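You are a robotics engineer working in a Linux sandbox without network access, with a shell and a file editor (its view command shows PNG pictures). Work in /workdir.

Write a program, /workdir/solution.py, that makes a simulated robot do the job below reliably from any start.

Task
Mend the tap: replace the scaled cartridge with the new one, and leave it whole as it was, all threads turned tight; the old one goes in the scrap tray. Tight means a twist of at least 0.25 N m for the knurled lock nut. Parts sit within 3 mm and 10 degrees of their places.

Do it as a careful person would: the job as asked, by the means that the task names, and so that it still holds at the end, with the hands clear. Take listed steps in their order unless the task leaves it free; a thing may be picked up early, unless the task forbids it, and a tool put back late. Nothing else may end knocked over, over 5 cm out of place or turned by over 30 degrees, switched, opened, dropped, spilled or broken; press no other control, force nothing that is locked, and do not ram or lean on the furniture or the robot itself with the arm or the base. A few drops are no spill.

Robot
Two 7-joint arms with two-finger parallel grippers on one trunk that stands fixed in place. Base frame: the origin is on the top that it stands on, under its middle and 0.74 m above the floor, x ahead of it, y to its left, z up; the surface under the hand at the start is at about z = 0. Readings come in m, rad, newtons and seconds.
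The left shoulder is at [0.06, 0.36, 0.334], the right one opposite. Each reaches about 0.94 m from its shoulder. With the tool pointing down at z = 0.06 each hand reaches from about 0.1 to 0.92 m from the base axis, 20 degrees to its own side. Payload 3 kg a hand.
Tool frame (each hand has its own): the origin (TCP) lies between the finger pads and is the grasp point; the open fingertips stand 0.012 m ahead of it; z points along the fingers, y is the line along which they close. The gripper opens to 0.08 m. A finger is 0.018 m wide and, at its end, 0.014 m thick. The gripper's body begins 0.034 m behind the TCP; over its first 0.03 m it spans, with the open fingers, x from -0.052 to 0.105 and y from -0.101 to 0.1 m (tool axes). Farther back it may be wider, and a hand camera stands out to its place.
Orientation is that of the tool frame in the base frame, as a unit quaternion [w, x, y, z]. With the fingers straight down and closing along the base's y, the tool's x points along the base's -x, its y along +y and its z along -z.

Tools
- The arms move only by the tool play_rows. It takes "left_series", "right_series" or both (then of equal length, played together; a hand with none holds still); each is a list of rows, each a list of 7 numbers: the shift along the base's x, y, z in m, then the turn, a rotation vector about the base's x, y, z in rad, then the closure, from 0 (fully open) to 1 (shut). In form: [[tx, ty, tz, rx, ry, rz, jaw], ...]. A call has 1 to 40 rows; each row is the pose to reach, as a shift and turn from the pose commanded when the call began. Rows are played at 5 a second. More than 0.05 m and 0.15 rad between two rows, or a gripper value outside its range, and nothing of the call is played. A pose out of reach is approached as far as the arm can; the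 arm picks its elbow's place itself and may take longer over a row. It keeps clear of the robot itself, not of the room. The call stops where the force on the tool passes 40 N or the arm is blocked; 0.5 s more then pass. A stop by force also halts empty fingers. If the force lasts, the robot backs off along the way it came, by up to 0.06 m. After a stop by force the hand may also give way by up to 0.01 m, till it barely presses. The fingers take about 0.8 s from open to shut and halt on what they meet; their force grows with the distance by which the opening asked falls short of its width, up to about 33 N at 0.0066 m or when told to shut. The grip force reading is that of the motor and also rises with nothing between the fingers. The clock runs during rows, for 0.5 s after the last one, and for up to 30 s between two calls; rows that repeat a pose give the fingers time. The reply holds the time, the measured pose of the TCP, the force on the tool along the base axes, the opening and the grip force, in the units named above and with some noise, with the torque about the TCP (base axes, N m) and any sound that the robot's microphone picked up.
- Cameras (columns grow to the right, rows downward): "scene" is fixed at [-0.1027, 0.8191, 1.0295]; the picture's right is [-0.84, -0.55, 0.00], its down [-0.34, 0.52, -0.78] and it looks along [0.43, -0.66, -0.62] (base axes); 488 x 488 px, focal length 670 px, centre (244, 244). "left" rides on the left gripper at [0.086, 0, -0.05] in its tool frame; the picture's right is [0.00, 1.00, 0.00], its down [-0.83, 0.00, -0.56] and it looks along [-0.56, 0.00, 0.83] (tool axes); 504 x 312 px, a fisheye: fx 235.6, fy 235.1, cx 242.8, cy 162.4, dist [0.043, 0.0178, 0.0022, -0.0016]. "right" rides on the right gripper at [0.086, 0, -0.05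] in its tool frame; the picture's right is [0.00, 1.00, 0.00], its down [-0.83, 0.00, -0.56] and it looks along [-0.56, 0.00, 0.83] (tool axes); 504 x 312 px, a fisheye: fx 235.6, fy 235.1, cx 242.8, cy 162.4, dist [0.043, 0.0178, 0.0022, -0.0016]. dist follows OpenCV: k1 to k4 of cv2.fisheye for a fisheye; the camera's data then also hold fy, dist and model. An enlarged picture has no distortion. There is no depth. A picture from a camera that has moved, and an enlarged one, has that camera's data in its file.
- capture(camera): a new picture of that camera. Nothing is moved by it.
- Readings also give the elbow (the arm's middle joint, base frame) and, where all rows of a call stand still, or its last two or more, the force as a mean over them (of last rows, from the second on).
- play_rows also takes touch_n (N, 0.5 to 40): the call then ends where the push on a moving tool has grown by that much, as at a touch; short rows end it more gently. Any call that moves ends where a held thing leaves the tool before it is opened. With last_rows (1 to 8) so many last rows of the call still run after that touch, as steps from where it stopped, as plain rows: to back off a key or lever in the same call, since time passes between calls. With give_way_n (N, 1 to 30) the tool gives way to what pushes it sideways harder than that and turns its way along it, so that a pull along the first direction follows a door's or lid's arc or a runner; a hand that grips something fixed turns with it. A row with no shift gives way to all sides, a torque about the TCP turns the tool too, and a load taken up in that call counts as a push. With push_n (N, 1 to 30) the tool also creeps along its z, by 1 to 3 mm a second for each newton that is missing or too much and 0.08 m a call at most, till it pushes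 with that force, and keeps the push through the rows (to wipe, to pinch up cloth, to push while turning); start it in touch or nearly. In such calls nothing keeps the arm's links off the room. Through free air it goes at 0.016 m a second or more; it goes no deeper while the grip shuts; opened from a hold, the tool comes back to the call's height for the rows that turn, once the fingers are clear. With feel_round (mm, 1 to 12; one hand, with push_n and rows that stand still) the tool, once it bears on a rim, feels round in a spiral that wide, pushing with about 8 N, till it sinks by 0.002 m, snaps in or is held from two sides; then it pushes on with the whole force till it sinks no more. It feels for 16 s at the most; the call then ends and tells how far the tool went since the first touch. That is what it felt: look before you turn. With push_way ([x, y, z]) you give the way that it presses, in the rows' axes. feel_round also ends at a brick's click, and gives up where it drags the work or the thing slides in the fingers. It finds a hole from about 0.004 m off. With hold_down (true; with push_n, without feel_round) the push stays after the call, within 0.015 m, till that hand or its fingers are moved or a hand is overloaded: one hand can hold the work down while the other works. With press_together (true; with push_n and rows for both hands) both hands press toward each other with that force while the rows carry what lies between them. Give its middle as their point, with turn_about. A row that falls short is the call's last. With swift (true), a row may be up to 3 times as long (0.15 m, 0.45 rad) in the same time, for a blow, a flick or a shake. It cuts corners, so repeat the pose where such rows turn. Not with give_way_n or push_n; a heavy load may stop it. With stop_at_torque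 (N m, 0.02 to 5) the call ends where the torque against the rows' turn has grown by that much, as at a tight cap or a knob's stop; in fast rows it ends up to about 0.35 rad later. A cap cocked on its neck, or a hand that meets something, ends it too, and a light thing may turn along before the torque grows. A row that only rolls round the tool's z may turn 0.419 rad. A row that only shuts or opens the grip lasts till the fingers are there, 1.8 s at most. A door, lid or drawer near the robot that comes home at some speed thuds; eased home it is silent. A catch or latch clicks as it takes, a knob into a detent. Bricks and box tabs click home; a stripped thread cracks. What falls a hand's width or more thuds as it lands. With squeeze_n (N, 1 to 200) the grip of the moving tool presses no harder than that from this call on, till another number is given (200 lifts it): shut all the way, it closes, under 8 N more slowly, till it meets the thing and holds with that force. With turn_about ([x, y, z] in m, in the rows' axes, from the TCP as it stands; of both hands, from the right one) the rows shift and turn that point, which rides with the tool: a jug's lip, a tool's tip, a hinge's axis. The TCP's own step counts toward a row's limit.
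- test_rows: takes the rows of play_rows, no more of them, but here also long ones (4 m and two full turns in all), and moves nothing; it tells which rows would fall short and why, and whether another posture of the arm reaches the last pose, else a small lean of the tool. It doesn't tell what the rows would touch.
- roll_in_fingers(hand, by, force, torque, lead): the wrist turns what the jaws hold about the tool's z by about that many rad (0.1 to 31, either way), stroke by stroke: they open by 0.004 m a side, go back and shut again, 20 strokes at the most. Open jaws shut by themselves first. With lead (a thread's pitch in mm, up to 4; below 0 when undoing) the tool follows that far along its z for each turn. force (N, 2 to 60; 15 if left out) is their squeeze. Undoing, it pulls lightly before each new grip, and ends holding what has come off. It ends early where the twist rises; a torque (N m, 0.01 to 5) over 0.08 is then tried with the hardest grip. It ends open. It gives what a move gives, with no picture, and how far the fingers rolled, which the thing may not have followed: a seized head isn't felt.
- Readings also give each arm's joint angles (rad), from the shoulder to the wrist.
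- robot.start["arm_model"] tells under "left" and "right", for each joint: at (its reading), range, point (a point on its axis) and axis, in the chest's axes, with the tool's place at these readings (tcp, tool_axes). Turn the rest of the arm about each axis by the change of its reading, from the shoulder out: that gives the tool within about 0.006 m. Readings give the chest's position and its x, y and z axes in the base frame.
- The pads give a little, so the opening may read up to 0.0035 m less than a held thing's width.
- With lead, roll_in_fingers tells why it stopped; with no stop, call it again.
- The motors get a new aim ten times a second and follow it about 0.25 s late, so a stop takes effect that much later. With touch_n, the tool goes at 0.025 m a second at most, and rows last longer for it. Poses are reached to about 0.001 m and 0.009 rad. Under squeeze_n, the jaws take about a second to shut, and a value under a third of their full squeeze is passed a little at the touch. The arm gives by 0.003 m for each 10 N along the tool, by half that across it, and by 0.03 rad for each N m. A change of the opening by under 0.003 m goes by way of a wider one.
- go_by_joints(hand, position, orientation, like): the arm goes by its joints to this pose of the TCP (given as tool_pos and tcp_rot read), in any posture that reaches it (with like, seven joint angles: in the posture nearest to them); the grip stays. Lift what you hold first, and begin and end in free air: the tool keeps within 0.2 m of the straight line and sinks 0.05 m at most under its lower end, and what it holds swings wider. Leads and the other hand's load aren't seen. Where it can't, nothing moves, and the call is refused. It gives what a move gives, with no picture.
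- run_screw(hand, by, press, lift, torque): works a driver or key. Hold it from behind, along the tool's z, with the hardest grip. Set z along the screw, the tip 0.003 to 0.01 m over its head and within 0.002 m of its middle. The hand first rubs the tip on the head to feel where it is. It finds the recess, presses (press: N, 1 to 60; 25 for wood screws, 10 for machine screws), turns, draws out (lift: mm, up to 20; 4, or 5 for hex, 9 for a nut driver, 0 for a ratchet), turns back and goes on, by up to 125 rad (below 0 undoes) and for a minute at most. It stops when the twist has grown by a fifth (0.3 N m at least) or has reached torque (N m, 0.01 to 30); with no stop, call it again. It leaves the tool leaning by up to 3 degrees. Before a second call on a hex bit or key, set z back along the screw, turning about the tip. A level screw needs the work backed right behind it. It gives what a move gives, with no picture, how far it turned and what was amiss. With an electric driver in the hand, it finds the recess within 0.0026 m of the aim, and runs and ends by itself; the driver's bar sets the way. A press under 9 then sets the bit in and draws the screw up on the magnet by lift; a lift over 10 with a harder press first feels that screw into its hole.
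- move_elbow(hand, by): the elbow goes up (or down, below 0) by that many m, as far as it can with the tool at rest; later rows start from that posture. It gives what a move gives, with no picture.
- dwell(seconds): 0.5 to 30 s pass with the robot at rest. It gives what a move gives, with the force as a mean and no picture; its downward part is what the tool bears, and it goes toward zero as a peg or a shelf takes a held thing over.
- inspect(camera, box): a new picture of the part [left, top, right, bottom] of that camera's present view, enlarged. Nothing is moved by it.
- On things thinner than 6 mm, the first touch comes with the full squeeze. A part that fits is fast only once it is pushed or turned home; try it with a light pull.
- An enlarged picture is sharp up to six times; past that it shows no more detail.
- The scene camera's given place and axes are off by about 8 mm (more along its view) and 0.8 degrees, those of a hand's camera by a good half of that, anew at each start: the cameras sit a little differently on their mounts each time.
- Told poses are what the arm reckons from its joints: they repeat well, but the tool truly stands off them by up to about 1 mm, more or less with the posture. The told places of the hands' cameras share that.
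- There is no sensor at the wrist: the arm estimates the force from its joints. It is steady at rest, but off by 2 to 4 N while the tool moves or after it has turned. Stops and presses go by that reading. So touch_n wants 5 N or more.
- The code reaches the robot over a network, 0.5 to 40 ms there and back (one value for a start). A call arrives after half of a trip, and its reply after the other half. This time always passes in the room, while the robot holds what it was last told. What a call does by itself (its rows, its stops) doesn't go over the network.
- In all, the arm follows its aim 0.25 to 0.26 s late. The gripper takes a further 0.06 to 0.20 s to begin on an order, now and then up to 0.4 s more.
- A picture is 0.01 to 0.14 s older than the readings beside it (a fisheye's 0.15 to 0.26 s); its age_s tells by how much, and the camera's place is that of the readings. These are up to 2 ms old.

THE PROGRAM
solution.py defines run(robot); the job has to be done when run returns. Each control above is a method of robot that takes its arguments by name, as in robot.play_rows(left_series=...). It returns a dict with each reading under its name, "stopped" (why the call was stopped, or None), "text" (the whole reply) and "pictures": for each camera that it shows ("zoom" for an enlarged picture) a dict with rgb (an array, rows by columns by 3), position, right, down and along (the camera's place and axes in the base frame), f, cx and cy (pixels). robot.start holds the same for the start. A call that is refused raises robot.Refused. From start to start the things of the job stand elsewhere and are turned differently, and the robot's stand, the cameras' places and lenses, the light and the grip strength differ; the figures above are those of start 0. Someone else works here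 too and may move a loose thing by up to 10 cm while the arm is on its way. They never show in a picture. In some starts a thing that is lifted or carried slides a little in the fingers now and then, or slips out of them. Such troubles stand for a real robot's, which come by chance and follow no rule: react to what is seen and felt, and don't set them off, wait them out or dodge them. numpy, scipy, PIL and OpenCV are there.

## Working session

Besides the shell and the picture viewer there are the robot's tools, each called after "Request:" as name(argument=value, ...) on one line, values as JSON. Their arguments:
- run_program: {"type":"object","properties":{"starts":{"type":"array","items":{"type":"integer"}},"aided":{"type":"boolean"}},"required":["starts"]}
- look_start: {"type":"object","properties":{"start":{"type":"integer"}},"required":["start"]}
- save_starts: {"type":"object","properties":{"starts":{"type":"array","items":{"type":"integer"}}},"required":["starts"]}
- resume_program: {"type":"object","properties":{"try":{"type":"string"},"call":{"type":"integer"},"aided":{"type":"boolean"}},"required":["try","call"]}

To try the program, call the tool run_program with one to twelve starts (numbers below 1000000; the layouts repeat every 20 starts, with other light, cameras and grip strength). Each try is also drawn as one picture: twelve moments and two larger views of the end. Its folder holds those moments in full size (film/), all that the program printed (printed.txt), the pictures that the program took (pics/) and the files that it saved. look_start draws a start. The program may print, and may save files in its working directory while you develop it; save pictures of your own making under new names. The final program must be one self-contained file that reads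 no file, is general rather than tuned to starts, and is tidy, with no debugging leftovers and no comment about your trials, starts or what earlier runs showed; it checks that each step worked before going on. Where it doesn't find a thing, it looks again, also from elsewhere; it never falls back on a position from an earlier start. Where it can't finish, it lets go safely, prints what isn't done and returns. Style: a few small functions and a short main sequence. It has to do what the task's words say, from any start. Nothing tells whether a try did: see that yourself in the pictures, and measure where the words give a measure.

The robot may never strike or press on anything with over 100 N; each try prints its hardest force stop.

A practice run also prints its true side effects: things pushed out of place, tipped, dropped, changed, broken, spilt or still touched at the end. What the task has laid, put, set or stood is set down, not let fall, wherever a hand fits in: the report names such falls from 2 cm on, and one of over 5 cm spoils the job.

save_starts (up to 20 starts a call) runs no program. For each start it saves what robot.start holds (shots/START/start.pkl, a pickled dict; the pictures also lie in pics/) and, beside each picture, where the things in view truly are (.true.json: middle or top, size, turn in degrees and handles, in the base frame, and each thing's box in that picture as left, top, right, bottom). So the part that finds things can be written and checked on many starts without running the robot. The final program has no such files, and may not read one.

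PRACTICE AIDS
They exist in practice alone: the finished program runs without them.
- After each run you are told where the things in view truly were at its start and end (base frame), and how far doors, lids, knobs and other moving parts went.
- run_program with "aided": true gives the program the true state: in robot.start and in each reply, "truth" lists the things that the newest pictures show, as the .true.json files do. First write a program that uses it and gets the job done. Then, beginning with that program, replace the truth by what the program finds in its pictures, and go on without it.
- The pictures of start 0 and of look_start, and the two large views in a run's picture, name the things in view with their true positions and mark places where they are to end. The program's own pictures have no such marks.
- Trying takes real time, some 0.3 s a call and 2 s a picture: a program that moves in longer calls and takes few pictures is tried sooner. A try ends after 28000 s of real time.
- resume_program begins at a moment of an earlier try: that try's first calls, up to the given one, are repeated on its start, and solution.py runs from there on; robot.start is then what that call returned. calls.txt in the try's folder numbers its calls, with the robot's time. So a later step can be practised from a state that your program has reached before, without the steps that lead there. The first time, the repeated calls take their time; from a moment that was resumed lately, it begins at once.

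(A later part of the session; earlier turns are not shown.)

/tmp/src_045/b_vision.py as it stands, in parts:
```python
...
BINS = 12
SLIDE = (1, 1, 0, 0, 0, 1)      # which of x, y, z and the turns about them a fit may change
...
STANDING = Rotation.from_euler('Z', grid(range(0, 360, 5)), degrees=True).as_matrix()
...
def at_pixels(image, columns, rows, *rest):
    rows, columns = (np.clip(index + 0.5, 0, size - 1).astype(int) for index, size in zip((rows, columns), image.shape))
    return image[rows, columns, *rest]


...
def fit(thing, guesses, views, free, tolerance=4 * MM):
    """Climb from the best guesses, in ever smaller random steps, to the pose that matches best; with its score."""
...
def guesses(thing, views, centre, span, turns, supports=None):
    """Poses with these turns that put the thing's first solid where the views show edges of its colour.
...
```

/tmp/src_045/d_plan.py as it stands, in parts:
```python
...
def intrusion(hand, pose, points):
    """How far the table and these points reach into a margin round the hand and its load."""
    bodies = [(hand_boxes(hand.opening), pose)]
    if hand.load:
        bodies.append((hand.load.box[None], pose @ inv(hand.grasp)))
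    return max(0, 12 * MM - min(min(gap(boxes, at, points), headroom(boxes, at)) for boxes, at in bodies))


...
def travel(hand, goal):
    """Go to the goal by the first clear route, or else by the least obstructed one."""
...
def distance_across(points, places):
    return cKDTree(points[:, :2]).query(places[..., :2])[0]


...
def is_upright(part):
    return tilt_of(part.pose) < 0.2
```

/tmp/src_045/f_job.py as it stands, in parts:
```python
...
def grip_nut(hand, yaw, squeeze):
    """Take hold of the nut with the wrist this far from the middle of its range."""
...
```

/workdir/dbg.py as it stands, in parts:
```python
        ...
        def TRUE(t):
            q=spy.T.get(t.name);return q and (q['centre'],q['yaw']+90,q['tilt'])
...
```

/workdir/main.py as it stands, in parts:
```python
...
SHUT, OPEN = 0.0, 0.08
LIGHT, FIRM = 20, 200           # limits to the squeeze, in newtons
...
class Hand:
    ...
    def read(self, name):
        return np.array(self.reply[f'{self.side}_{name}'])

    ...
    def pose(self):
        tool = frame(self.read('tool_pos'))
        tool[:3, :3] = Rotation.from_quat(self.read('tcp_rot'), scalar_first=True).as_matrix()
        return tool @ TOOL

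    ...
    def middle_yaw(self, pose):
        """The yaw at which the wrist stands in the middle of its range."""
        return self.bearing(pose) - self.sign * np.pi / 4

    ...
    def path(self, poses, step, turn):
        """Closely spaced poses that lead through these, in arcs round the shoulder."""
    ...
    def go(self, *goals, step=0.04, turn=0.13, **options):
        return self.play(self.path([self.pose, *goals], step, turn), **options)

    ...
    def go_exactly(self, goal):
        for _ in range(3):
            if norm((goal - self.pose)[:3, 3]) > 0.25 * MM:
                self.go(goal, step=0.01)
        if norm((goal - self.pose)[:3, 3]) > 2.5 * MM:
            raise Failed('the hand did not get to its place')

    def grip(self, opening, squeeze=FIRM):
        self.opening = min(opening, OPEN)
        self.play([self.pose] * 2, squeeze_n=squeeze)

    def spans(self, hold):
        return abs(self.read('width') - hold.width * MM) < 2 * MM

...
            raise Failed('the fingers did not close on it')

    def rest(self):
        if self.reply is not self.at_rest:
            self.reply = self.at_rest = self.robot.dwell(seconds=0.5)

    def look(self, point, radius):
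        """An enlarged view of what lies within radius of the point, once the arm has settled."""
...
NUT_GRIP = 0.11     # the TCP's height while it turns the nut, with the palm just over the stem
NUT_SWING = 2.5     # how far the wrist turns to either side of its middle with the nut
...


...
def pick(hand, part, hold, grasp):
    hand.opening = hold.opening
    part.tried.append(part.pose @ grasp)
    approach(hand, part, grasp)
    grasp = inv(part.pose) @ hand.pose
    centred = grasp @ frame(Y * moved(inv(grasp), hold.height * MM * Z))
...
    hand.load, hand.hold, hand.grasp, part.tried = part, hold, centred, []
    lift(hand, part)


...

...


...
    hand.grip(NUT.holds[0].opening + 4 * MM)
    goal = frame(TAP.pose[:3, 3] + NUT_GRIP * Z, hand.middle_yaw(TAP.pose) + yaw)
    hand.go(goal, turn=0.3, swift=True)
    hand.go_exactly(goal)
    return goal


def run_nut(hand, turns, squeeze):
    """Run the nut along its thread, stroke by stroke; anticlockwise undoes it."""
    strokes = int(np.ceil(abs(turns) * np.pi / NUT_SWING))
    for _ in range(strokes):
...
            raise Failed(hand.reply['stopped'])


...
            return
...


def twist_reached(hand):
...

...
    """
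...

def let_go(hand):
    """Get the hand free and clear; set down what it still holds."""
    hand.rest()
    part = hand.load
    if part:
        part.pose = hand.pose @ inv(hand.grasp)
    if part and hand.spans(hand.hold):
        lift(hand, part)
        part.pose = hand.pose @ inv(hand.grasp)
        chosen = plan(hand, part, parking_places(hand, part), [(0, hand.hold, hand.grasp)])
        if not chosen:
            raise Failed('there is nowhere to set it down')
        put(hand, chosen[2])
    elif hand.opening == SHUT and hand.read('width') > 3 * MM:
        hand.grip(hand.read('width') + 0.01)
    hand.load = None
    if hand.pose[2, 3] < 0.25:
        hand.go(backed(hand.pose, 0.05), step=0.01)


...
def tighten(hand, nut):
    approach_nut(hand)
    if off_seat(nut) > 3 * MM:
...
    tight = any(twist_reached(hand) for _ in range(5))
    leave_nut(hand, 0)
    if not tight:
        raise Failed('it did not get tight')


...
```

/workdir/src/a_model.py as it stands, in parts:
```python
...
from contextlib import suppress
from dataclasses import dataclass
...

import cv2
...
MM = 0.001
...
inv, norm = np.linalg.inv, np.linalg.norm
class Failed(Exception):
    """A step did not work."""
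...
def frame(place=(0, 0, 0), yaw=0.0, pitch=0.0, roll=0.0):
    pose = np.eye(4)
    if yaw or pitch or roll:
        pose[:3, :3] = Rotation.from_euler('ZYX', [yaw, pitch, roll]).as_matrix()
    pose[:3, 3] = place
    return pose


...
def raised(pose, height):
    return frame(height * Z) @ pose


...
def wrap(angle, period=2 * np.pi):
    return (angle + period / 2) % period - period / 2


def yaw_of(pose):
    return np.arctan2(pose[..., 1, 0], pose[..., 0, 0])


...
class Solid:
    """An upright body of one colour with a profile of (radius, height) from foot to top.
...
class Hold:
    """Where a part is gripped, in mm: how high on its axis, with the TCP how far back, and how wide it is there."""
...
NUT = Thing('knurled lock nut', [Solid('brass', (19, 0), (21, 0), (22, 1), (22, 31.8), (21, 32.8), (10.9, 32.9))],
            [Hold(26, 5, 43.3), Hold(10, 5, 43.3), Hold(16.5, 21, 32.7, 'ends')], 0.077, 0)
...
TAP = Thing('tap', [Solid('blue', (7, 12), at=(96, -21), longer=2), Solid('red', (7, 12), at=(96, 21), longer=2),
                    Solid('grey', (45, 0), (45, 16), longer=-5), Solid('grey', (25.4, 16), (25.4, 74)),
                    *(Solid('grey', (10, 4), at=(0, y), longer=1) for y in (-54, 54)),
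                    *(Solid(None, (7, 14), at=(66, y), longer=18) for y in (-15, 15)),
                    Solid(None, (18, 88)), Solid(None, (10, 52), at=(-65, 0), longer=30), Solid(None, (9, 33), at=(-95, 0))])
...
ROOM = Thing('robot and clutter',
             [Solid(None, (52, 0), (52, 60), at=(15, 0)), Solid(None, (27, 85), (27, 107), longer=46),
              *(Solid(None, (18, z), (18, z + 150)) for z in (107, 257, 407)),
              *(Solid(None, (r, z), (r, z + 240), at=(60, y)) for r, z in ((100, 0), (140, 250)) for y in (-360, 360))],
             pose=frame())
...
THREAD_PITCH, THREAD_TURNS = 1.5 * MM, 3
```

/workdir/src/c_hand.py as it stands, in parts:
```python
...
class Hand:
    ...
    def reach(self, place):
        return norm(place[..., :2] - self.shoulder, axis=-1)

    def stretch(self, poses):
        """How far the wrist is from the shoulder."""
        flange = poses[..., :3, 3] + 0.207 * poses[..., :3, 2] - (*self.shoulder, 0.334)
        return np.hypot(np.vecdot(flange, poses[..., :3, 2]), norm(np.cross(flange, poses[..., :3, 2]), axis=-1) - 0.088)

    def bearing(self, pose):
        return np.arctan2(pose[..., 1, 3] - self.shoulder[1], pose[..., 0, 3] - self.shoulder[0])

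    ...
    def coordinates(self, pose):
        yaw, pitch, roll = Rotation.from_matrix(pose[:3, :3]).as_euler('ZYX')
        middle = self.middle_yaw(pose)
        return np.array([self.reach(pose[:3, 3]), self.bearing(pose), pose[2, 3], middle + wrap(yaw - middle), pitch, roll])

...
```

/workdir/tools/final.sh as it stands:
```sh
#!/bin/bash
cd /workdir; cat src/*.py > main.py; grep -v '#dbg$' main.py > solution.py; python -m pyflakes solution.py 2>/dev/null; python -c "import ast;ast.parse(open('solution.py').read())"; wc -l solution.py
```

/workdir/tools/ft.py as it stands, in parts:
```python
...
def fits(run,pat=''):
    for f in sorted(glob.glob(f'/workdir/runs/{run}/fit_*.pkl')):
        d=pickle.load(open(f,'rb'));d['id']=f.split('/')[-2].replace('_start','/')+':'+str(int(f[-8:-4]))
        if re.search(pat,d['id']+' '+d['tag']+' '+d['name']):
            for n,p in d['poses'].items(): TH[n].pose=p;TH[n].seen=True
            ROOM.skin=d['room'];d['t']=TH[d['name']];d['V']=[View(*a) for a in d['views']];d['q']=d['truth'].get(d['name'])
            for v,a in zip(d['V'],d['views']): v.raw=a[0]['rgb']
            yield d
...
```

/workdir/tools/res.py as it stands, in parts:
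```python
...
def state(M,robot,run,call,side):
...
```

View /tmp/curve.png

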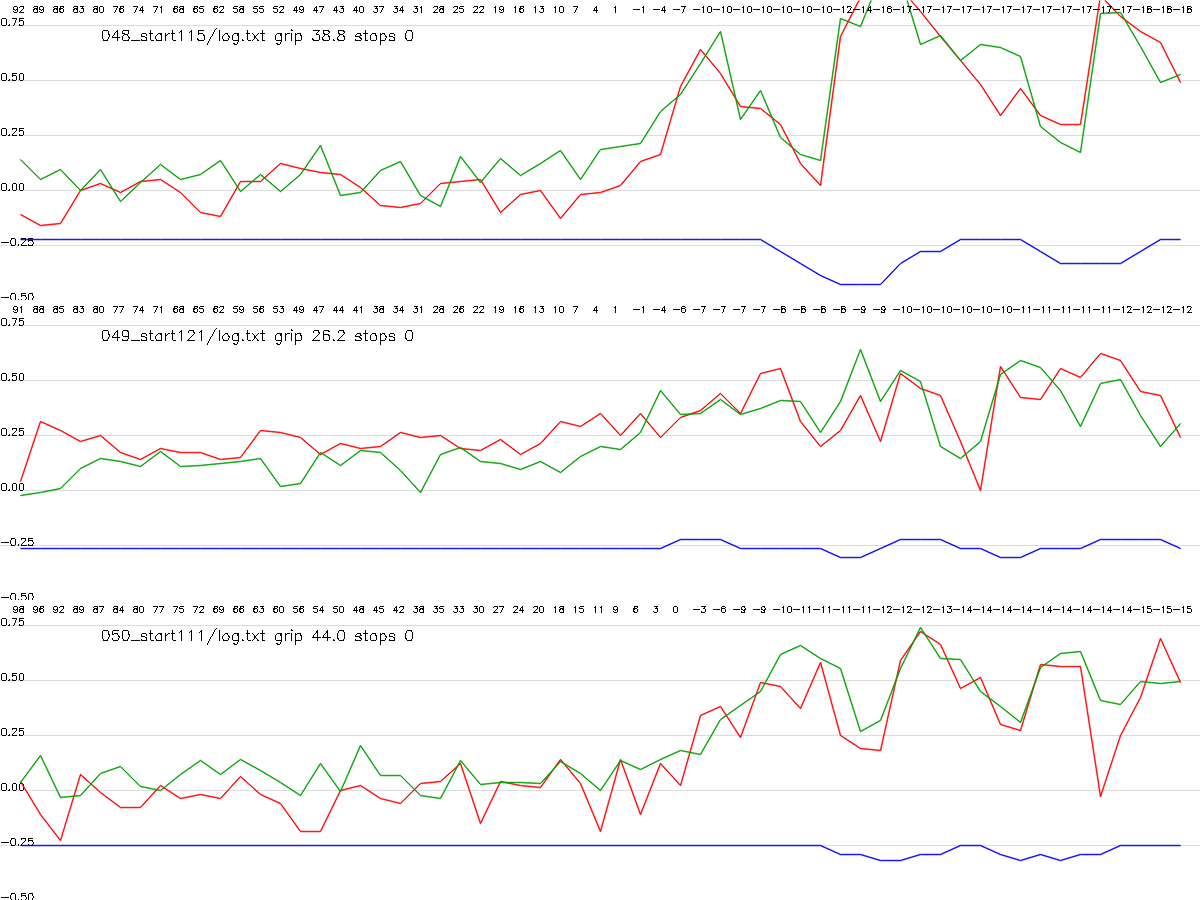

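```bash
cd /workdir
python - <<'E'
p='/workdir/src/f_job.py';s=open(p).read()
a=s.index('def grip_nut(');b=s.index('def let_go(')
s=s[:a]+'''def screwed(turns):
    return frame(THREAD_PITCH * turns * Z, 2 * np.pi * turns)


def straddle_nut(hand, yaw):
    """Bring the open fingers round the nut, with the wrist this far from the middle of its range."""
    hand.grip(NUT.holds[0].opening + 4 * MM)
    goal = frame(TAP.pose[:3, 3] + NUT_GRIP * Z, hand.middle_yaw(TAP.pose) + yaw)
    hand.go(goal, turn=0.3, swift=True)
    hand.go_exactly(goal)
    return goal


def run_nut(hand, turns, squeeze):
    """Run the nut along its thread, stroke by stroke; anticlockwise undoes it."""
    strokes = int(np.ceil(abs(turns) * np.pi / NUT_SWING))
    for _ in range(strokes):
        start = straddle_nut(hand, -NUT_SWING * np.sign(turns))
        hand.close_on(NUT.holds[0], squeeze)
        if not hand.go(start @ screwed(turns / strokes), turn=0.22, swift=True):
            raise Failed(hand.reply['stopped'])


def twists(hand):
    """Turn the wrist on in small steps; after each, the twist against it, by its moment and by how far it lags."""
    aim, step = hand.pose, screwed(-0.01)
    for _ in range(40):
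        aim = aim @ step
        if not hand.go(hand.pose @ step):
            return
        print('   step', TRUE(NUT), hand.read('moment')[2], round(yaw_of(inv(aim) @ hand.pose) / WRIST_GIVE, 2))  #dbg
        yield (hand.read('moment')[2] + yaw_of(inv(aim) @ hand.pose) / WRIST_GIVE) / 2


def twist_reached(hand):
    """Turn the nut on till six readings exceed those of the empty hand by the twist wanted.

    The fingers then close about in line with the arm, where the wrist is steadiest.
    """
    straddle_nut(hand, 1 - 0.8 * hand.sign)
    readings = twists(hand)
    idle = np.mean(list(islice(readings, 2, 8)))
    hand.close_on(NUT.holds[0])
    tight = list(islice((twist - idle for twist in readings if twist - idle > TWIST), 6))
    print('   twist', TRUE(NUT), 'idle %.2f' % idle, np.round(tight, 2))  #dbg
    return len(tight) == 6


'''+s[b:]
s=s.replace("""    hand.grip(SHUT)
    if not hand.spans(hold):
        raise Failed('the fingers did not close on it')
    hand.load, hand.hold""","""    hand.close_on(hold)
    hand.load, hand.hold""")
s=s.replace("TWIST = 0.32        # N m\n","TWIST = 0.28        # N m: tight, with a little in hand\nWRIST_GIVE = 0.03   # rad per N m\n")
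s=s.replace("run_nut(hand, 0.25 - THREAD_TURNS, LIGHT)","run_nut(hand, -THREAD_TURNS, LIGHT)")
s=s.replace("any(twist_reached(hand) and twist_reached(hand) for _ in range(6))","any(twist_reached(hand) for _ in range(5))")
open(p,'w').write(s)
p='/workdir/src/c_hand.py';s=open(p).read()
s=s.replace("""    def rest(self):""","""    def close_on(self, hold, squeeze=FIRM):
        self.grip(SHUT, squeeze)
        if not self.spans(hold):
            raise Failed('the fingers did not close on it')

    def rest(self):""")
open(p,'w').write(s)
p='/workdir/src/a_model.py';s=open(p).read()
s=s.replace("from dataclasses import dataclass\n","from dataclasses import dataclass\nfrom itertools import islice\n")
open(p,'w').write(s)
E
diff -r /tmp/src_045 src | grep -c '^[<>]'; cat src/*.py > main.py; python -m pyflakes main.py | grep -v "DBG\|TRUE"
cat > solution.py <<'E'
import sys; sys.path.insert(0,'/workdir'); sys.path.insert(0,'/workdir/tools')
import dbg,res,numpy as np,os,glob
def exp(M,robot):
    side='left' if robot.start['left_tool_pos'][2]<.2 else 'right';t=robot.start['time_s']
    run=('045_start115' if t<645 else '046_start122') if side=='left' else ('046_start121' if t<770 else '045_start111')
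    hand=res.state(M,robot,run,480,side)
    hand.look(M.TAP.pose[:3,3]+(0,0,.09),0.04)
    M.run_nut(hand,-.25,M.LIGHT)
    for k in range(3): print('RESULT',M.twist_reached(hand))
    hand.grip(.06);print(M.TRUE(M.NUT))
def run(robot): dbg.go(robot,exp)
E
```

```text
61
python3.13: No module named pyflakes
```

Request:
resume_program(try="046_start122", call=489, aided=true)

```text
start 122: the program ran to its end; ended at 725 s after 86 calls; force stops 0; side effects: none; picture: runs/051_start122/film.png
truly, at the start (base frame, m): new cartridge middle [0.153, -0.087, 0.037], turned -29.0 degrees; tap lever middle [0.349, 0.1, 0.14], turned -90.0 degrees; dome cover middle [0.375, 0.1, 0.1], turned -90.0 degrees; scrap top [0.365, -0.2, 0.004], turned -90.0 degrees; leaflet middle [0.616, 0.113, 0.133], turned -102.0 degrees; scrap tray middle [0.365, -0.2, 0.015], turned -90.0 degrees
truly, at the end (base frame, m): new cartridge middle [0.373, 0.1, 0.102], turned -91.0 degrees; thrust ring middle [0.375, 0.1, 0.102], turned -91.0 degrees; heat limit ring middle [0.24, -0.139, 0.005], turned -90.0 degrees; stem adapter middle [0.34, -0.039, 0.011], turned -90.0 degrees; tap lever middle [0.373, 0.301, 0.012], turned -91.0 degrees; knurled lock nut middle [0.375, 0.1, 0.093], turned -127.0 degrees; dome cover middle [0.22, 0.0, 0.026], turned -90.0 degrees; scaled cartridge middle [0.363, -0.201, 0.041], turned -90.0 degrees; scrap top [0.365, -0.2, 0.004], turned -90.0 degrees; leaflet middle [0.616, 0.113, 0.133], turned -102.0 degrees; scrap tray middle [0.365, -0.2, 0.015], turned -90.0 degrees
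```

Request:
resume_program(try="046_start121", call=515, aided=true)

```text
start 121: the program ran to its end; ended at 819 s after 74 calls; force stops 0; side effects: none; picture: runs/052_start121/film.png
truly, at the start (base frame, m): new cartridge middle [0.449, 0.026, 0.037], turned -134.0 degrees; tap lever middle [0.349, 0.15, 0.14], turned -90.0 degrees; dome cover middle [0.375, 0.15, 0.1], turned -90.0 degrees; scrap top [0.284, -0.076, 0.004], turned 127.0 degrees; leaflet middle [0.622, 0.068, 0.133], turned -96.0 degrees; tool box lid middle [0.664, 0.67, 0.167], turned to -0.0 degrees (shut 0.0, open 105.0); tool box middle [0.665, 0.67, 0.062], turned -87.0 degrees
truly, at the end (base frame, m): new cartridge middle [0.374, 0.15, 0.102], turned -90.0 degrees; thrust ring middle [0.376, 0.15, 0.102], turned -90.0 degrees; heat limit ring middle [0.38, -0.019, 0.005], turned -90.0 degrees; stem adapter middle [0.2, 0.1, 0.011], turned -90.0 degrees; knurled lock nut middle [0.375, 0.15, 0.093], turned -105.0 degrees; dome cover middle [0.339, 0.301, 0.026], turned -90.0 degrees; scaled cartridge middle [0.282, -0.076, 0.041], turned -90.0 degrees; scrap top [0.284, -0.076, 0.004], turned 127.0 degrees; leaflet middle [0.622, 0.068, 0.133], turned -96.0 degrees; scrap tray middle [0.284, -0.076, 0.015], turned 127.0 degrees; tool box lid middle [0.664, 0.67, 0.167], turned to -0.0 degrees (shut 0.0, open 105.0)
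truly, parts that move: tool box lid turns from 0 (shut) to 105 (open) degrees: -0 at the start, -0 to -0 on the way, -0 at the end
```

```bash
cd /workdir && cat > tools/tw.sh <<'E'
#!/bin/bash
for r in "$@"; do echo "== $r"; grep "   step\|twist\|limit at\|heard\|Error" $r/log.txt | sed -E 's/   step .*\], ([-0-9]+)\.0, [0-9]+\) (.*) (.*)/\1:\2,\3/' | awk '/twist|!!|Error/{print "";print;next}{printf "%s ",$0}' | cut -c1-900; done
E
chmod +x tools/tw.sh; tools/tw.sh runs/051* runs/052*
```

```text
== runs/051_start122
-2:0.0,-0.09 -2:0.01,0.01 -2:-0.21,0.17 -2:-0.13,0.05 -2:-0.2,0.02 -2:-0.07,-0.1 -2:-0.06,0.01 -2:-0.09,0.02 -5:-0.08,-0.11 -9:-0.14,0.02 -12:-0.3,0.01 -16:-0.16,0.13 -19:-0.01,0.04 -23:-0.09,0.16 -26:-0.11,0.29 -30:0.2,0.44 -33:0.05,0.51 -34:0.26,0.51 -35:0.1,0.33 -35:0.09,0.16 -35:0.08,0.32 -35:0.39,0.34 -35:0.2,0.37 -35:0.12,0.15 -35:-0.12,0.08 -35:-0.09,0.03 -36:0.28,0.78 
   twist ([0.375, 0.1, 0.093], -36.0, 0) idle -0.05 [0.37 0.33 0.43 0.41 0.33 0.58]
-36:-0.04,-0.09 -36:-0.08,0.11 -36:-0.05,0.08 -36:-0.13,-0.0 -36:-0.12,0.02 -36:-0.09,-0.01 -36:-0.16,-0.13 -36:-0.06,0.12 -36:0.4,0.5 -36:0.19,0.45 -36:-0.01,0.34 -36:0.09,0.37 -36:0.35,0.67 -37:0.43,0.46 -37:0.32,0.44 -37:0.22,0.38 
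   twist ([0.375, 0.1, 0.093], -37.0, 0) idle -0.04 [0.5  0.37 0.55 0.49 0.42 0.35]
-37:-0.2,-0.09 -37:-0.16,-0.08 -37:-0.14,-0.11 -37:-0.2,-0.1 -37:-0.01,-0.12 -37:-0.04,-0.1 -37:-0.12,-0.13 -37:-0.04,0.02 -37:0.43,0.5 -37:0.35,0.21 -37:0.14,0.2 -37:0.18,0.22 -37:0.36,0.52 -37:0.49,0.55 -37:0.29,0.38 
   twist ([0.375, 0.1, 0.093], -37.0, 0) idle -0.09 [0.56 0.37 0.29 0.53 0.61 0.43]
== runs/052_start121
5:0.24,-0.3 5:0.23,-0.24 5:0.16,-0.23 5:0.18,-0.29 5:0.24,-0.21 5:0.23,-0.32 5:0.18,-0.36 5:0.19,-0.19 2:0.36,-0.17 -1:0.29,-0.01 -2:0.25,-0.13 -2:0.28,-0.25 -5:0.53,0.02 -8:0.63,0.28 -11:0.69,0.34 -13:0.92,0.15 -13:0.79,0.45 -13:0.58,0.1 
   twist ([0.375, 0.15, 0.093], -13.0, 0) idle -0.03 [0.31 0.49 0.55 0.57 0.65 0.37]
-13:0.24,-0.02 -13:0.22,-0.03 -13:0.2,-0.1 -13:0.19,-0.01 -13:0.23,-0.13 -13:0.32,-0.04 -13:0.36,-0.15 -13:0.19,-0.12 -14:0.73,0.37 -14:0.58,0.33 -14:0.51,0.22 -14:0.39,0.16 -14:0.37,0.1 -14:0.33,0.02 -14:0.27,-0.15 -14:0.78,0.51 -14:0.76,0.58 -14:0.59,0.37 
   twist ([0.375, 0.15, 0.093], -14.0, 0) idle 0.08 [0.47 0.38 0.28 0.57 0.59 0.4 ]
-14:0.34,-0.36 -14:0.34,-0.16 -14:0.37,-0.09 -14:0.31,-0.21 -14:0.28,-0.06 -14:0.41,-0.17 -14:0.25,-0.21 -14:0.28,-0.25 -14:0.87,0.44 -15:0.69,0.27 -15:0.58,0.22 -15:0.61,0.03 -15:0.4,-0.1 -15:0.37,-0.04 -15:0.34,0.06 -15:0.58,0.3 -15:0.9,0.32 -15:0.65,0.24 
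   twist ([0.375, 0.15, 0.093], -15.0, 0) idle 0.08 [0.58 0.4  0.32 0.36 0.53 0.37]
```

```bash
cd /workdir; grep -n '.\{121,\}' src/*.py | grep -v '#dbg$'
```

```text
src/a_model.py:166:    holds = [Hold(65, 3.5, 7.5, 'flats'), Hold(47, 5, 20), Hold(69, 8, 7.5, 'flats'), Hold(8, 7, 29.5), Hold(36.3, 4, 72.4, 'ends')]
src/a_model.py:191:                    Solid(None, (18, 88)), Solid(None, (10, 52), at=(-65, 0), longer=30), Solid(None, (9, 33), at=(-95, 0))])
src/b_vision.py:21:        self.rgb = cv2.GaussianBlur(np.float32(picture['rgb'] / white), (0, 0), np.clip(self.scale * 0.3 * MM, 0.7, 1.5))
src/b_vision.py:54:        """How strong (up to 1) an edge runs this way near each point on something of this colour, less what chance gives."""
src/b_vision.py:59:            near = np.int8((cv2.blur(near, (size + 2,) * 2) - cv2.blur(near, (8 * size + 1,) * 2) // 2)[::stride, ::stride])
src/b_vision.py:63:        return at_pixels(self.maps[colour, size], *pixels, np.int16(directions * (BINS / np.pi) + BINS + 0.5) % BINS) / 100
src/b_vision.py:137:        borne = (places[:, 2] > depth - 3 * MM) & (cKDTree(supports).query(places, distance_upper_bound=size)[0] < size / 2)
src/b_vision.py:177:    large = ndimage.binary_dilation(ndimage.grey_opening(covered, 17), iterations=5, mask=covered) & (xs[:, None] > 0.25)
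src/c_hand.py:42:        return np.hypot(np.vecdot(flange, poses[..., :3, 2]), norm(np.cross(flange, poses[..., :3, 2]), axis=-1) - 0.088)
src/c_hand.py:54:        return np.array([self.reach(pose[:3, 3]), self.bearing(pose), pose[2, 3], middle + wrap(yaw - middle), pitch, roll])
src/c_hand.py:123:        picture = self.robot.inspect(camera=self.side, box=np.r_[pixel - half, pixel + half].tolist())['pictures']['zoom']
src/d_plan.py:161:    lacks = (0.07 if is_upright(part) else 0.12) - room, (0.15 - distance_across(ROOM.skin, spots)) / 2, 2 * (stretch - 0.19)
src/e_find.py:34:                    fits.append(fit(thing, guesses(thing, [view], view.pose[:3, 3], 0.35, STANDING), [view], SLIDE, 8 * MM))
src/e_find.py:50:        return np.r_[np.ravel(seen[..., :2] - seen[..., 2:] * rays), 0.3 * unknown[2], 0.03 * unknown[4:7], 0.01 * unknown[7:]] / MM
src/e_find.py:78:    travel(hand, min(goals, key=lambda pose: intrusion(hand, pose, points) + intrusion(hand, raised(pose, -0.03), points)))
src/f_job.py:67:    shift, turn = slip[:3, 3] * (1, 0, 1), Rotation.from_matrix(slip[:3, :3]).as_euler('ZYX') * (hand.hold.on == 'round', 1, 0)
```

```bash
cd /workdir && python - <<'E'
def sub(f,a,b):
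    p='/workdir/src/'+f;s=open(p).read();assert s.count(a)==1,(f,a,s.count(a));open(p,'w').write(s.replace(a,b))
sub('a_model.py',"Hold(69, 8, 7.5, 'flats'), Hold(8, 7, 29.5), Hold(36.3","Hold(69, 8, 7.5, 'flats'), Hold(8, 7, 29.5),\n             Hold(36.3")
sub('a_model.py',"longer=30), Solid(None, (9, 33)","longer=30),\n                    Solid(None, (9, 33)")
sub('b_vision.py',"        self.rgb = cv2.GaussianBlur(np.float32(picture['rgb'] / white), (0, 0), np.clip(self.scale * 0.3 * MM, 0.7, 1.5))",
 "        blur = np.clip(self.scale * 0.3 * MM, 0.7, 1.5)\n        self.rgb = cv2.GaussianBlur(np.float32(picture['rgb'] / white), (0, 0), blur)")
sub('b_vision.py',"How strong (up to 1) an edge runs this way near each point on something of this colour, less what chance gives.","How much more strongly (up to 1) than by chance an edge of this colour runs this way near each point.")
sub('b_vision.py',"            near = np.int8((cv2.blur(near, (size + 2,) * 2) - cv2.blur(near, (8 * size + 1,) * 2) // 2)[::stride, ::stride])",
 "            chance = cv2.blur(near, (8 * size + 1,) * 2) // 2\n            near = np.int8((cv2.blur(near, (size + 2,) * 2) - chance)[::stride, ::stride])")
sub('b_vision.py',"        return at_pixels(self.maps[colour, size], *pixels, np.int16(directions * (BINS / np.pi) + BINS + 0.5) % BINS) / 100",
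 "        bins = np.int16(directions * (BINS / np.pi) + BINS + 0.5) % BINS\n        return at_pixels(self.maps[colour, size], *pixels, bins) / 100")
sub('b_vision.py',"        borne = (places[:, 2] > depth - 3 * MM) & (cKDTree(supports).query(places, distance_upper_bound=size)[0] < size / 2)",
 "        to_support, _ = cKDTree(supports).query(places, distance_upper_bound=size)\n        borne = (places[:, 2] > depth - 3 * MM) & (to_support < size / 2)")
sub('b_vision.py',"iterations=5, mask=covered) & (xs[:, None] > 0.25)","iterations=5, mask=covered)\n    large &= xs[:, None] > 0.25")
sub('c_hand.py',"""        flange = poses[..., :3, 3] + 0.207 * poses[..., :3, 2] - (*self.shoulder, 0.334)
        return np.hypot(np.vecdot(flange, poses[..., :3, 2]), norm(np.cross(flange, poses[..., :3, 2]), axis=-1) - 0.088)""",
"""        axis = poses[..., :3, 2]
        flange = poses[..., :3, 3] + 0.207 * axis - (*self.shoulder, 0.334)
        return np.hypot(np.vecdot(flange, axis), norm(np.cross(flange, axis), axis=-1) - 0.088)""")
sub('c_hand.py',"""        middle = self.middle_yaw(pose)
        return np.array([self.reach(pose[:3, 3]), self.bearing(pose), pose[2, 3], middle + wrap(yaw - middle), pitch, roll])""",
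"""        yaw = self.middle_yaw(pose) + wrap(yaw - self.middle_yaw(pose))
        return np.array([self.reach(pose[:3, 3]), self.bearing(pose), pose[2, 3], yaw, pitch, roll])""")
sub('c_hand.py',"        picture = self.robot.inspect(camera=self.side, box=np.r_[pixel - half, pixel + half].tolist())['pictures']['zoom']",
"        box = np.r_[pixel - half, pixel + half].tolist()\n        picture = self.robot.inspect(camera=self.side, box=box)['pictures']['zoom']")
sub('d_plan.py',"    lacks = (0.07 if is_upright(part) else 0.12) - room, (0.15 - distance_across(ROOM.skin, spots)) / 2, 2 * (stretch - 0.19)",
"    wanted = 0.07 if is_upright(part) else 0.12\n    lacks = wanted - room, (0.15 - distance_across(ROOM.skin, spots)) / 2, 2 * (stretch - 0.19)")
sub('e_find.py',"                    fits.append(fit(thing, guesses(thing, [view], view.pose[:3, 3], 0.35, STANDING), [view], SLIDE, 8 * MM))",
"                    poses = guesses(thing, [view], view.pose[:3, 3], 0.35, STANDING)\n                    fits.append(fit(thing, poses, [view], SLIDE, 8 * MM))")
sub('e_find.py',"        return np.r_[np.ravel(seen[..., :2] - seen[..., 2:] * rays), 0.3 * unknown[2], 0.03 * unknown[4:7], 0.01 * unknown[7:]] / MM",
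"        priors = np.r_[0.3 * unknown[2], 0.03 * unknown[4:7], 0.01 * unknown[7:]]\n        return np.r_[np.ravel(seen[..., :2] - seen[..., 2:] * rays), priors] / MM")
sub('e_find.py',"    travel(hand, min(goals, key=lambda pose: intrusion(hand, pose, points) + intrusion(hand, raised(pose, -0.03), points)))",
"    travel(hand, min(goals, key=lambda pose: sum(intrusion(hand, raised(pose, z), points) for z in (0, -0.03))))")
sub('f_job.py',"    shift, turn = slip[:3, 3] * (1, 0, 1), Rotation.from_matrix(slip[:3, :3]).as_euler('ZYX') * (hand.hold.on == 'round', 1, 0)",
"    shift = slip[:3, 3] * (1, 0, 1)\n    turn = Rotation.from_matrix(slip[:3, :3]).as_euler('ZYX') * (hand.hold.on == 'round', 1, 0)")
E
tools/final.sh; grep -n '.\{121,\}' solution.py; grep -n "DBG\|TRUE\|print(\|open(\|plan.info" solution.py; python -c "import solution"; rm -rf /tmp/src_053; cp -r src /tmp/src_053; md5sum solution.py; df -h /workdir | tail -1
```

```text
1192 solution.py
1168:            print(f'{part.name}: {mishap}')
1188:        print(f'Stopped: {reason}. Not done:', ', '.join(f'{step.__name__} {part.name}' for step, part in steps))
79206c5be6c6a2be7e09c1bf0d3c97aa  solution.py
/dev/vda        252G   14G   68G  18% /
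```

Request:
run_program(starts=[200,201,202,203,204,205,206,207,208,209])

```text
start 200: the program ran to its end; ended at 881 s after 683 calls; force stops 0; side effects: none; picture: runs/053_start200/film.png
truly, at the start (base frame, m): tap lever middle [0.299, 0.05, 0.14], turned -90.0 degrees; dome cover middle [0.325, 0.05, 0.1], turned -90.0 degrees; scrap top [0.186, -0.169, 0.004], turned -23.0 degrees; leaflet middle [0.559, -0.004, 0.133], turned -92.0 degrees; tool box lid middle [0.614, 0.57, 0.167], turned to -0.0 degrees (shut 0.0, open 105.0)
truly, at the end (base frame, m): tap lever middle [0.298, 0.05, 0.139], turned -90.0 degrees; dome cover middle [0.325, 0.05, 0.1], turned -127.0 degrees; scaled cartridge middle [0.183, -0.169, 0.041], turned -90.0 degrees; scrap top [0.186, -0.169, 0.004], turned -23.0 degrees; tool box lid middle [0.614, 0.57, 0.167], turned to -0.0 degrees (shut 0.0, open 105.0)
truly, parts that move: tool box lid turns from 0 (shut) to 105 (open) degrees: -0 at the start, -0 to -0 on the way, -0 at the end
dome cover: stopped in row 8 (left hand): the held thing left the tool; the commanded pose is now the measured one

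start 201: the program ran to its end; ended at 632 s after 590 calls; force stops 0; side effects: hk thrust ring is still touched; picture: runs/053_start201/film.png
truly, at the start (base frame, m): new cartridge middle [0.449, 0.026, 0.037], turned -134.0 degrees; tap lever middle [0.349, 0.15, 0.14], turned -90.0 degrees; dome cover middle [0.375, 0.15, 0.1], turned -90.0 degrees; scrap top [0.284, -0.076, 0.004], turned 127.0 degrees; leaflet middle [0.622, 0.068, 0.133], turned -96.0 degrees; tool box lid middle [0.664, 0.67, 0.167], turned to -0.0 degrees (shut 0.0, open 105.0); scrap tray middle [0.284, -0.076, 0.015], turned 127.0 degrees
truly, at the end (base frame, m): new cartridge middle [0.374, 0.15, 0.103], turned -90.0 degrees; thrust ring middle [0.33, -0.619, 0.41], turned 180.0 degrees; heat limit ring middle [0.379, -0.022, 0.005], turned -90.0 degrees; stem adapter middle [0.199, 0.099, 0.011], turned -90.0 degrees; tap lever middle [0.473, -0.281, 0.012], turned -90.0 degrees; knurled lock nut middle [0.379, -0.201, 0.017], turned -87.0 degrees; dome cover middle [0.34, 0.3, 0.026], turned -90.0 degrees; scaled cartridge middle [0.281, -0.076, 0.041], turned -90.0 degrees; scrap top [0.284, -0.076, 0.004], turned 127.0 degrees; tool box lid middle [0.664, 0.67, 0.167], turned to -0.0 degrees (shut 0.0, open 105.0)
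truly, parts that move: tool box lid turns from 0 (shut) to 105 (open) degrees: -0 at the start, -0 to -0 on the way, -0 at the end
thrust ring: there is no way to grip it
thrust ring: there is no way to grip it
thrust ring: the hand did not get to its place
thrust ring: there is nowhere to set it down
thrust ring: there is nowhere to set it down
thrust ring: there is nowhere to set it down
thrust ring: there is nowhere to set it down
thrust ring: there is nowhere to set it down
thrust ring: there is nowhere to set it down
Stopped: gave up on the thrust ring. Not done: put_on thrust ring, put_on knurled lock nut, tighten knurled lock nut, put_on heat limit ring, put_on dome cover, put_on stem adapter, put_on tap lever, check_scrapped scaled cartridge

start 202: the program ran to its end; ended at 829 s after 668 calls; force stops 0; side effects: none; picture: runs/053_start202/film.png
truly, at the start (base frame, m): new cartridge middle [0.153, -0.087, 0.037], turned -29.0 degrees; tap lever middle [0.349, 0.1, 0.14], turned -90.0 degrees; dome cover middle [0.375, 0.1, 0.1], turned -90.0 degrees; scrap top [0.365, -0.2, 0.004], turned -90.0 degrees; leaflet middle [0.616, 0.113, 0.133], turned -102.0 degrees
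truly, at the end (base frame, m): new cartridge middle [0.373, 0.1, 0.102], turned -91.0 degrees; tap lever middle [0.349, 0.1, 0.141], turned -91.0 degrees; dome cover middle [0.375, 0.1, 0.1], turned -90.0 degrees; scaled cartridge middle [0.362, -0.198, 0.041], turned -91.0 degrees; scrap top [0.365, -0.2, 0.004], turned -90.0 degrees; tool box lid middle [0.664, 0.62, 0.167], turned to -0.0 degrees (shut 0.0, open 105.0)
truly, parts that move: tool box lid turns from 0 (shut) to 105 (open) degrees: -0 at the start, -0 to -0 on the way, -0 at the end

start 203: the program ran to its end; ended at 885 s after 662 calls; force stops 0; side effects: none; picture: runs/053_start203/film.png
truly, at the start (base frame, m): new cartridge middle [0.344, -0.043, 0.037], turned 15.0 degrees; tap lever middle [0.299, 0.1, 0.14], turned -90.0 degrees; dome cover middle [0.325, 0.1, 0.1], turned -90.0 degrees; scrap top [0.315, -0.2, 0.004], turned -90.0 degrees; leaflet middle [0.599, 0.097, 0.133], turned -94.0 degrees; tool box lid middle [0.614, 0.62, 0.167], turned to -0.0 degrees (shut 0.0, open 105.0)
truly, at the end (base frame, m): new cartridge middle [0.324, 0.1, 0.102], turned -90.0 degrees; tap lever middle [0.299, 0.1, 0.139], turned -90.0 degrees; dome cover middle [0.325, 0.1, 0.1], turned -90.0 degrees; scaled cartridge middle [0.324, -0.18, 0.041], turned -90.0 degrees; scrap top [0.315, -0.2, 0.004], turned -90.0 degrees; tool box lid middle [0.614, 0.62, 0.167], turned to -0.0 degrees (shut 0.0, open 105.0)
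truly, parts that move: tool box lid turns from 0 (shut) to 105 (open) degrees: -0 at the start, -0 to -0 on the way, -0 at the end

start 204: the program ran to its end; ended at 874 s after 663 calls; force stops 0; side effects: none; picture: runs/053_start204/film.png
truly, at the start (base frame, m): new cartridge middle [0.249, 0.078, 0.037], turned 5.0 degrees; tap lever middle [0.349, 0.1, 0.14], turned -90.0 degrees; dome cover middle [0.375, 0.1, 0.1], turned -90.0 degrees; scrap top [0.367, -0.142, 0.004], turned 153.0 degrees; leaflet middle [0.631, 0.128, 0.133], turned -76.0 degrees; scrap tray middle [0.367, -0.142, 0.015], turned 153.0 degrees
truly, at the end (base frame, m): new cartridge middle [0.373, 0.1, 0.102], turned -91.0 degrees; tap lever middle [0.348, 0.1, 0.139], turned -90.0 degrees; dome cover middle [0.375, 0.1, 0.1], turned -90.0 degrees; scaled cartridge middle [0.366, -0.142, 0.041], turned -89.0 degrees; scrap top [0.367, -0.142, 0.004], turned 153.0 degrees; tool box lid middle [0.664, 0.62, 0.167], turned to -0.0 degrees (shut 0.0, open 105.0)
truly, parts that move: tool box lid turns from 0 (shut) to 105 (open) degrees: -0 at the start, -0 to -0 on the way, -0 at the end

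start 205: the program ran to its end; ended at 972 s after 711 calls; force stops 0; side effects: none; picture: runs/053_start205/film.png
truly, at the start (base frame, m): new cartridge middle [0.199, 0.069, 0.037], turned -115.0 degrees; tap lever middle [0.249, 0.15, 0.14], turned -90.0 degrees; dome cover middle [0.275, 0.15, 0.1], turned -90.0 degrees; scrap top [0.265, -0.15, 0.004], turned -90.0 degrees; leaflet middle [0.501, 0.046, 0.133], turned -105.0 degrees; tool box lid middle [0.564, 0.67, 0.167], turned to -0.0 degrees (shut 0.0, open 105.0)
truly, at the end (base frame, m): new cartridge middle [0.274, 0.15, 0.102], turned -89.0 degrees; tap lever middle [0.25, 0.15, 0.141], turned -90.0 degrees; dome cover middle [0.275, 0.15, 0.1], turned -120.0 degrees; scaled cartridge middle [0.274, -0.126, 0.041], turned -90.0 degrees; scrap top [0.265, -0.15, 0.004], turned -90.0 degrees; tool box lid middle [0.564, 0.67, 0.167], turned to -0.0 degrees (shut 0.0, open 105.0); tool box middle [0.565, 0.67, 0.062], turned -87.0 degrees
truly, parts that move: tool box lid turns from 0 (shut) to 105 (open) degrees: -0 at the start, -0 to -0 on the way, -0 at the end
thrust ring: it is no longer in the fingers

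start 206: the program ran to its end; ended at 1281 s after 958 calls; force stops 0; side effects: hk lever is still touched; picture: runs/053_start206/film.png
truly, at the start (base frame, m): new cartridge middle [0.082, 0.037, 0.037], turned -24.0 degrees; tap lever middle [0.299, 0.2, 0.14], turned -90.0 degrees; dome cover middle [0.325, 0.2, 0.1], turned -90.0 degrees; scrap top [0.315, -0.1, 0.004], turned -90.0 degrees; tool box lid middle [0.614, 0.72, 0.167], turned to -0.0 degrees (shut 0.0, open 105.0); leaflet middle [0.6, 0.277, 0.133], turned -85.0 degrees; scrap tray middle [0.315, -0.1, 0.015], turned -90.0 degrees
truly, at the end (base frame, m): new cartridge middle [0.323, 0.2, 0.102], turned -91.0 degrees; stem adapter middle [0.325, 0.2, 0.132], turned -90.0 degrees; tap lever middle [0.303, -0.62, 0.417], turned -90.0 degrees; dome cover middle [0.325, 0.2, 0.1], turned -91.0 degrees; scaled cartridge middle [0.314, -0.099, 0.041], turned -90.0 degrees; scrap top [0.315, -0.1, 0.004], turned -90.0 degrees; tool box lid middle [0.614, 0.72, 0.167], turned to -0.0 degrees (shut 0.0, open 105.0)
truly, parts that move: tool box lid turns from 0 (shut) to 105 (open) degrees: -0 at the start, -0 to -0 on the way, -0 at the end
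tap lever: stopped in row 11 (right hand): the held thing left the tool; the commanded pose is now the measured one
knurled lock nut: stopped in row 13 (right hand): the held thing left the tool; the commanded pose is now the measured one
new cartridge: it is not where it was
new cartridge: it is not where it was
tap lever: the hand did not get to its place
tap lever: there is nowhere to set it down
tap lever: there is nowhere to set it down
tap lever: there is nowhere to set it down
tap lever: there is nowhere to set it down
tap lever: there is nowhere to set it down
tap lever: there is nowhere to set it down
tap lever: there is nowhere to set it down
tap lever: there is nowhere to set it down
Stopped: gave up on the tap lever. Not done: put_on tap lever, check_scrapped scaled cartridge

start 207: the program ran to its end; ended at 1089 s after 870 calls; force stops 0; side effects: none; picture: runs/053_start207/film.png
truly, at the start (base frame, m): new cartridge middle [0.352, -0.019, 0.037], turned -163.0 degrees; tap lever middle [0.299, 0.1, 0.14], turned -90.0 degrees; dome cover middle [0.325, 0.1, 0.1], turned -90.0 degrees; scrap top [0.163, -0.084, 0.004], turned 38.0 degrees; leaflet middle [0.566, 0.084, 0.133], turned -78.0 degrees; tool box lid middle [0.614, 0.62, 0.167], turned to -0.0 degrees (shut 0.0, open 105.0)
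truly, at the end (base frame, m): new cartridge middle [0.324, 0.1, 0.102], turned -91.0 degrees; tap lever middle [0.3, 0.1, 0.141], turned -90.0 degrees; dome cover middle [0.325, 0.1, 0.1], turned -86.0 degrees; scaled cartridge middle [0.179, -0.063, 0.041], turned -89.0 degrees; scrap top [0.163, -0.084, 0.004], turned 38.0 degrees; tool box lid middle [0.614, 0.62, 0.167], turned to -0.0 degrees (shut 0.0, open 105.0)
truly, parts that move: tool box lid turns from 0 (shut) to 105 (open) degrees: -0 at the start, -0 to -0 on the way, -0 at the end
knurled lock nut: stopped in row 4 (right hand): the held thing left the tool; the commanded pose is now the measured one
knurled lock nut: stopped in row 11 (right hand): the held thing left the tool; the commanded pose is now the measured one
dome cover: it is not where it was

start 208: the program ran to its end; ended at 888 s after 676 calls; force stops 0; side effects: none; picture: runs/053_start208/film.png
truly, at the start (base frame, m): new cartridge middle [0.24, -0.082, 0.037], turned 103.0 degrees; tap lever middle [0.299, 0.1, 0.14], turned -90.0 degrees; dome cover middle [0.325, 0.1, 0.1], turned -90.0 degrees; scrap top [0.315, -0.2, 0.004], turned -90.0 degrees; leaflet middle [0.609, 0.048, 0.133], turned -86.0 degrees; tool box lid middle [0.614, 0.62, 0.167], turned to -0.0 degrees (shut 0.0, open 105.0)
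truly, at the end (base frame, m): new cartridge middle [0.324, 0.1, 0.102], turned -90.0 degrees; tap lever middle [0.299, 0.1, 0.141], turned -90.0 degrees; dome cover middle [0.325, 0.1, 0.1], turned -90.0 degrees; scaled cartridge middle [0.322, -0.18, 0.041], turned -91.0 degrees; scrap top [0.315, -0.2, 0.004], turned -90.0 degrees; tool box lid middle [0.614, 0.62, 0.167], turned to -0.0 degrees (shut 0.0, open 105.0)
truly, parts that move: tool box lid turns from 0 (shut) to 105 (open) degrees: -0 at the start, -0 to -0 on the way, -0 at the end

start 209: the program ran to its end; ended at 1539 s after 1394 calls; force stops 0; side effects: none; picture: runs/053_start209/film.png
truly, at the start (base frame, m): new cartridge middle [0.364, 0.067, 0.037], turned 151.0 degrees; tap lever middle [0.349, 0.2, 0.14], turned -90.0 degrees; dome cover middle [0.375, 0.2, 0.1], turned -90.0 degrees; scrap top [0.365, -0.1, 0.004], turned -90.0 degrees; leaflet middle [0.641, 0.15, 0.133], turned -96.0 degrees; tool box lid middle [0.664, 0.72, 0.167], turned to -0.0 degrees (shut 0.0, open 105.0); scrap tray middle [0.365, -0.1, 0.015], turned -90.0 degrees
truly, at the end (base frame, m): new cartridge middle [0.364, 0.067, 0.037], turned 151.0 degrees; thrust ring middle [0.437, -0.202, 0.004], turned -44.0 degrees; heat limit ring middle [0.501, -0.2, 0.005], turned -90.0 degrees; stem adapter middle [0.28, 0.04, 0.011], turned -91.0 degrees; tap lever middle [0.175, 0.081, 0.012], turned -90.0 degrees; knurled lock nut middle [0.5, -0.3, 0.017], turned -86.0 degrees; dome cover middle [0.22, -0.04, 0.026], turned -90.0 degrees; scaled cartridge middle [0.362, -0.1, 0.041], turned -89.0 degrees; scrap top [0.365, -0.1, 0.004], turned -90.0 degrees; tool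 box lid middle [0.664, 0.72, 0.167], turned to -0.0 degrees (shut 0.0, open 105.0)
truly, parts that move: tool box lid turns from 0 (shut) to 105 (open) degrees: -0 at the start, -0 to -0 on the way, -0 at the end
thrust ring: stopped in row 27 (right hand): the held thing left the tool; the commanded pose is now the measured one
scaled cartridge: stopped in row 17 (right hand): the held thing left the tool; the commanded pose is now the measured one
new cartridge: there is no way to grip it
new cartridge: there is no way to grip it
new cartridge: there is no way to grip it
new cartridge: there is no way to grip it
new cartridge: there is no way to grip it
new cartridge: there is no way to grip it
new cartridge: there is no way to grip it
new cartridge: there is no way to grip it
new cartridge: there is no way to grip it
Stopped: gave up on the new cartridge. Not done: put_on new cartridge, put_on thrust ring, put_on knurled lock nut, tighten knurled lock nut, put_on heat limit ring, put_on dome cover, put_on stem adapter, put_on tap lever, check_scrapped scaled cartridge
```

```bash
cd /workdir; ls runs/053_start201 runs/053_start201/pics | tail -30; tail -60 runs/053_start201/calls.txt | tr '\n' ';'
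```

```text
510_zoom.json
510_zoom.png
513_zoom.json
513_zoom.png
574_zoom.json
574_zoom.png
575_zoom.json
575_zoom.png
576_zoom.json
576_zoom.png
577_zoom.json
577_zoom.png
578_zoom.json
578_zoom.png
579_zoom.json
579_zoom.png
580_zoom.json
580_zoom.png
583_zoom.json
583_zoom.png
586_zoom.json
586_zoom.png
590_zoom.json
590_zoom.png
593_zoom.json
593_zoom.png
598_zoom.json
598_zoom.png
608_zoom.json
608_zoom.png
531 559.9 s inspect;532 560.0 s inspect;533 560.1 s inspect;534 560.2 s inspect;535 560.3 s inspect;536 560.5 s inspect;537 563.2 s play_rows;538 564.2 s dwell;539 564.2 s inspect;540 567.7 s play_rows;541 568.7 s dwell;542 568.7 s inspect;543 571.5 s play_rows;544 572.5 s dwell;545 572.5 s inspect;546 574.3 s play_rows;547 575.4 s dwell;548 575.4 s inspect;549 578.1 s test_rows;550 578.1 s test_rows;551 586.0 s play_rows;552 587.0 s dwell;553 587.0 s inspect;554 588.0 s play_rows;555 588.8 s play_rows;556 589.5 s play_rows;557 592.8 s play_rows;558 593.5 s play_rows;559 594.9 s play_rows;560 596.5 s play_rows;561 600.6 s play_rows;562 601.6 s dwell;563 601.6 s inspect;564 602.6 s play_rows;565 603.3 s play_rows;566 604.0 s play_rows;567 605.0 s dwell;568 606.8 s play_rows;569 606.8 s test_rows;570 607.9 s dwell;571 609.6 s play_rows;572 609.7 s test_rows;573 610.7 s dwell;574 612.5 s play_rows;575 612.5 s test_rows;576 613.5 s dwell;577 615.3 s play_rows;578 615.3 s test_rows;579 616.4 s dwell;580 618.1 s play_rows;581 618.2 s test_rows;582 619.2 s dwell;583 621.0 s play_rows;584 621.0 s test_rows;585 622.0 s dwell;586 623.0 s play_rows;587 624.0 s dwell;588 625.7 s play_rows;589 625.8 s test_rows;590 632.3 s play_rows;
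```

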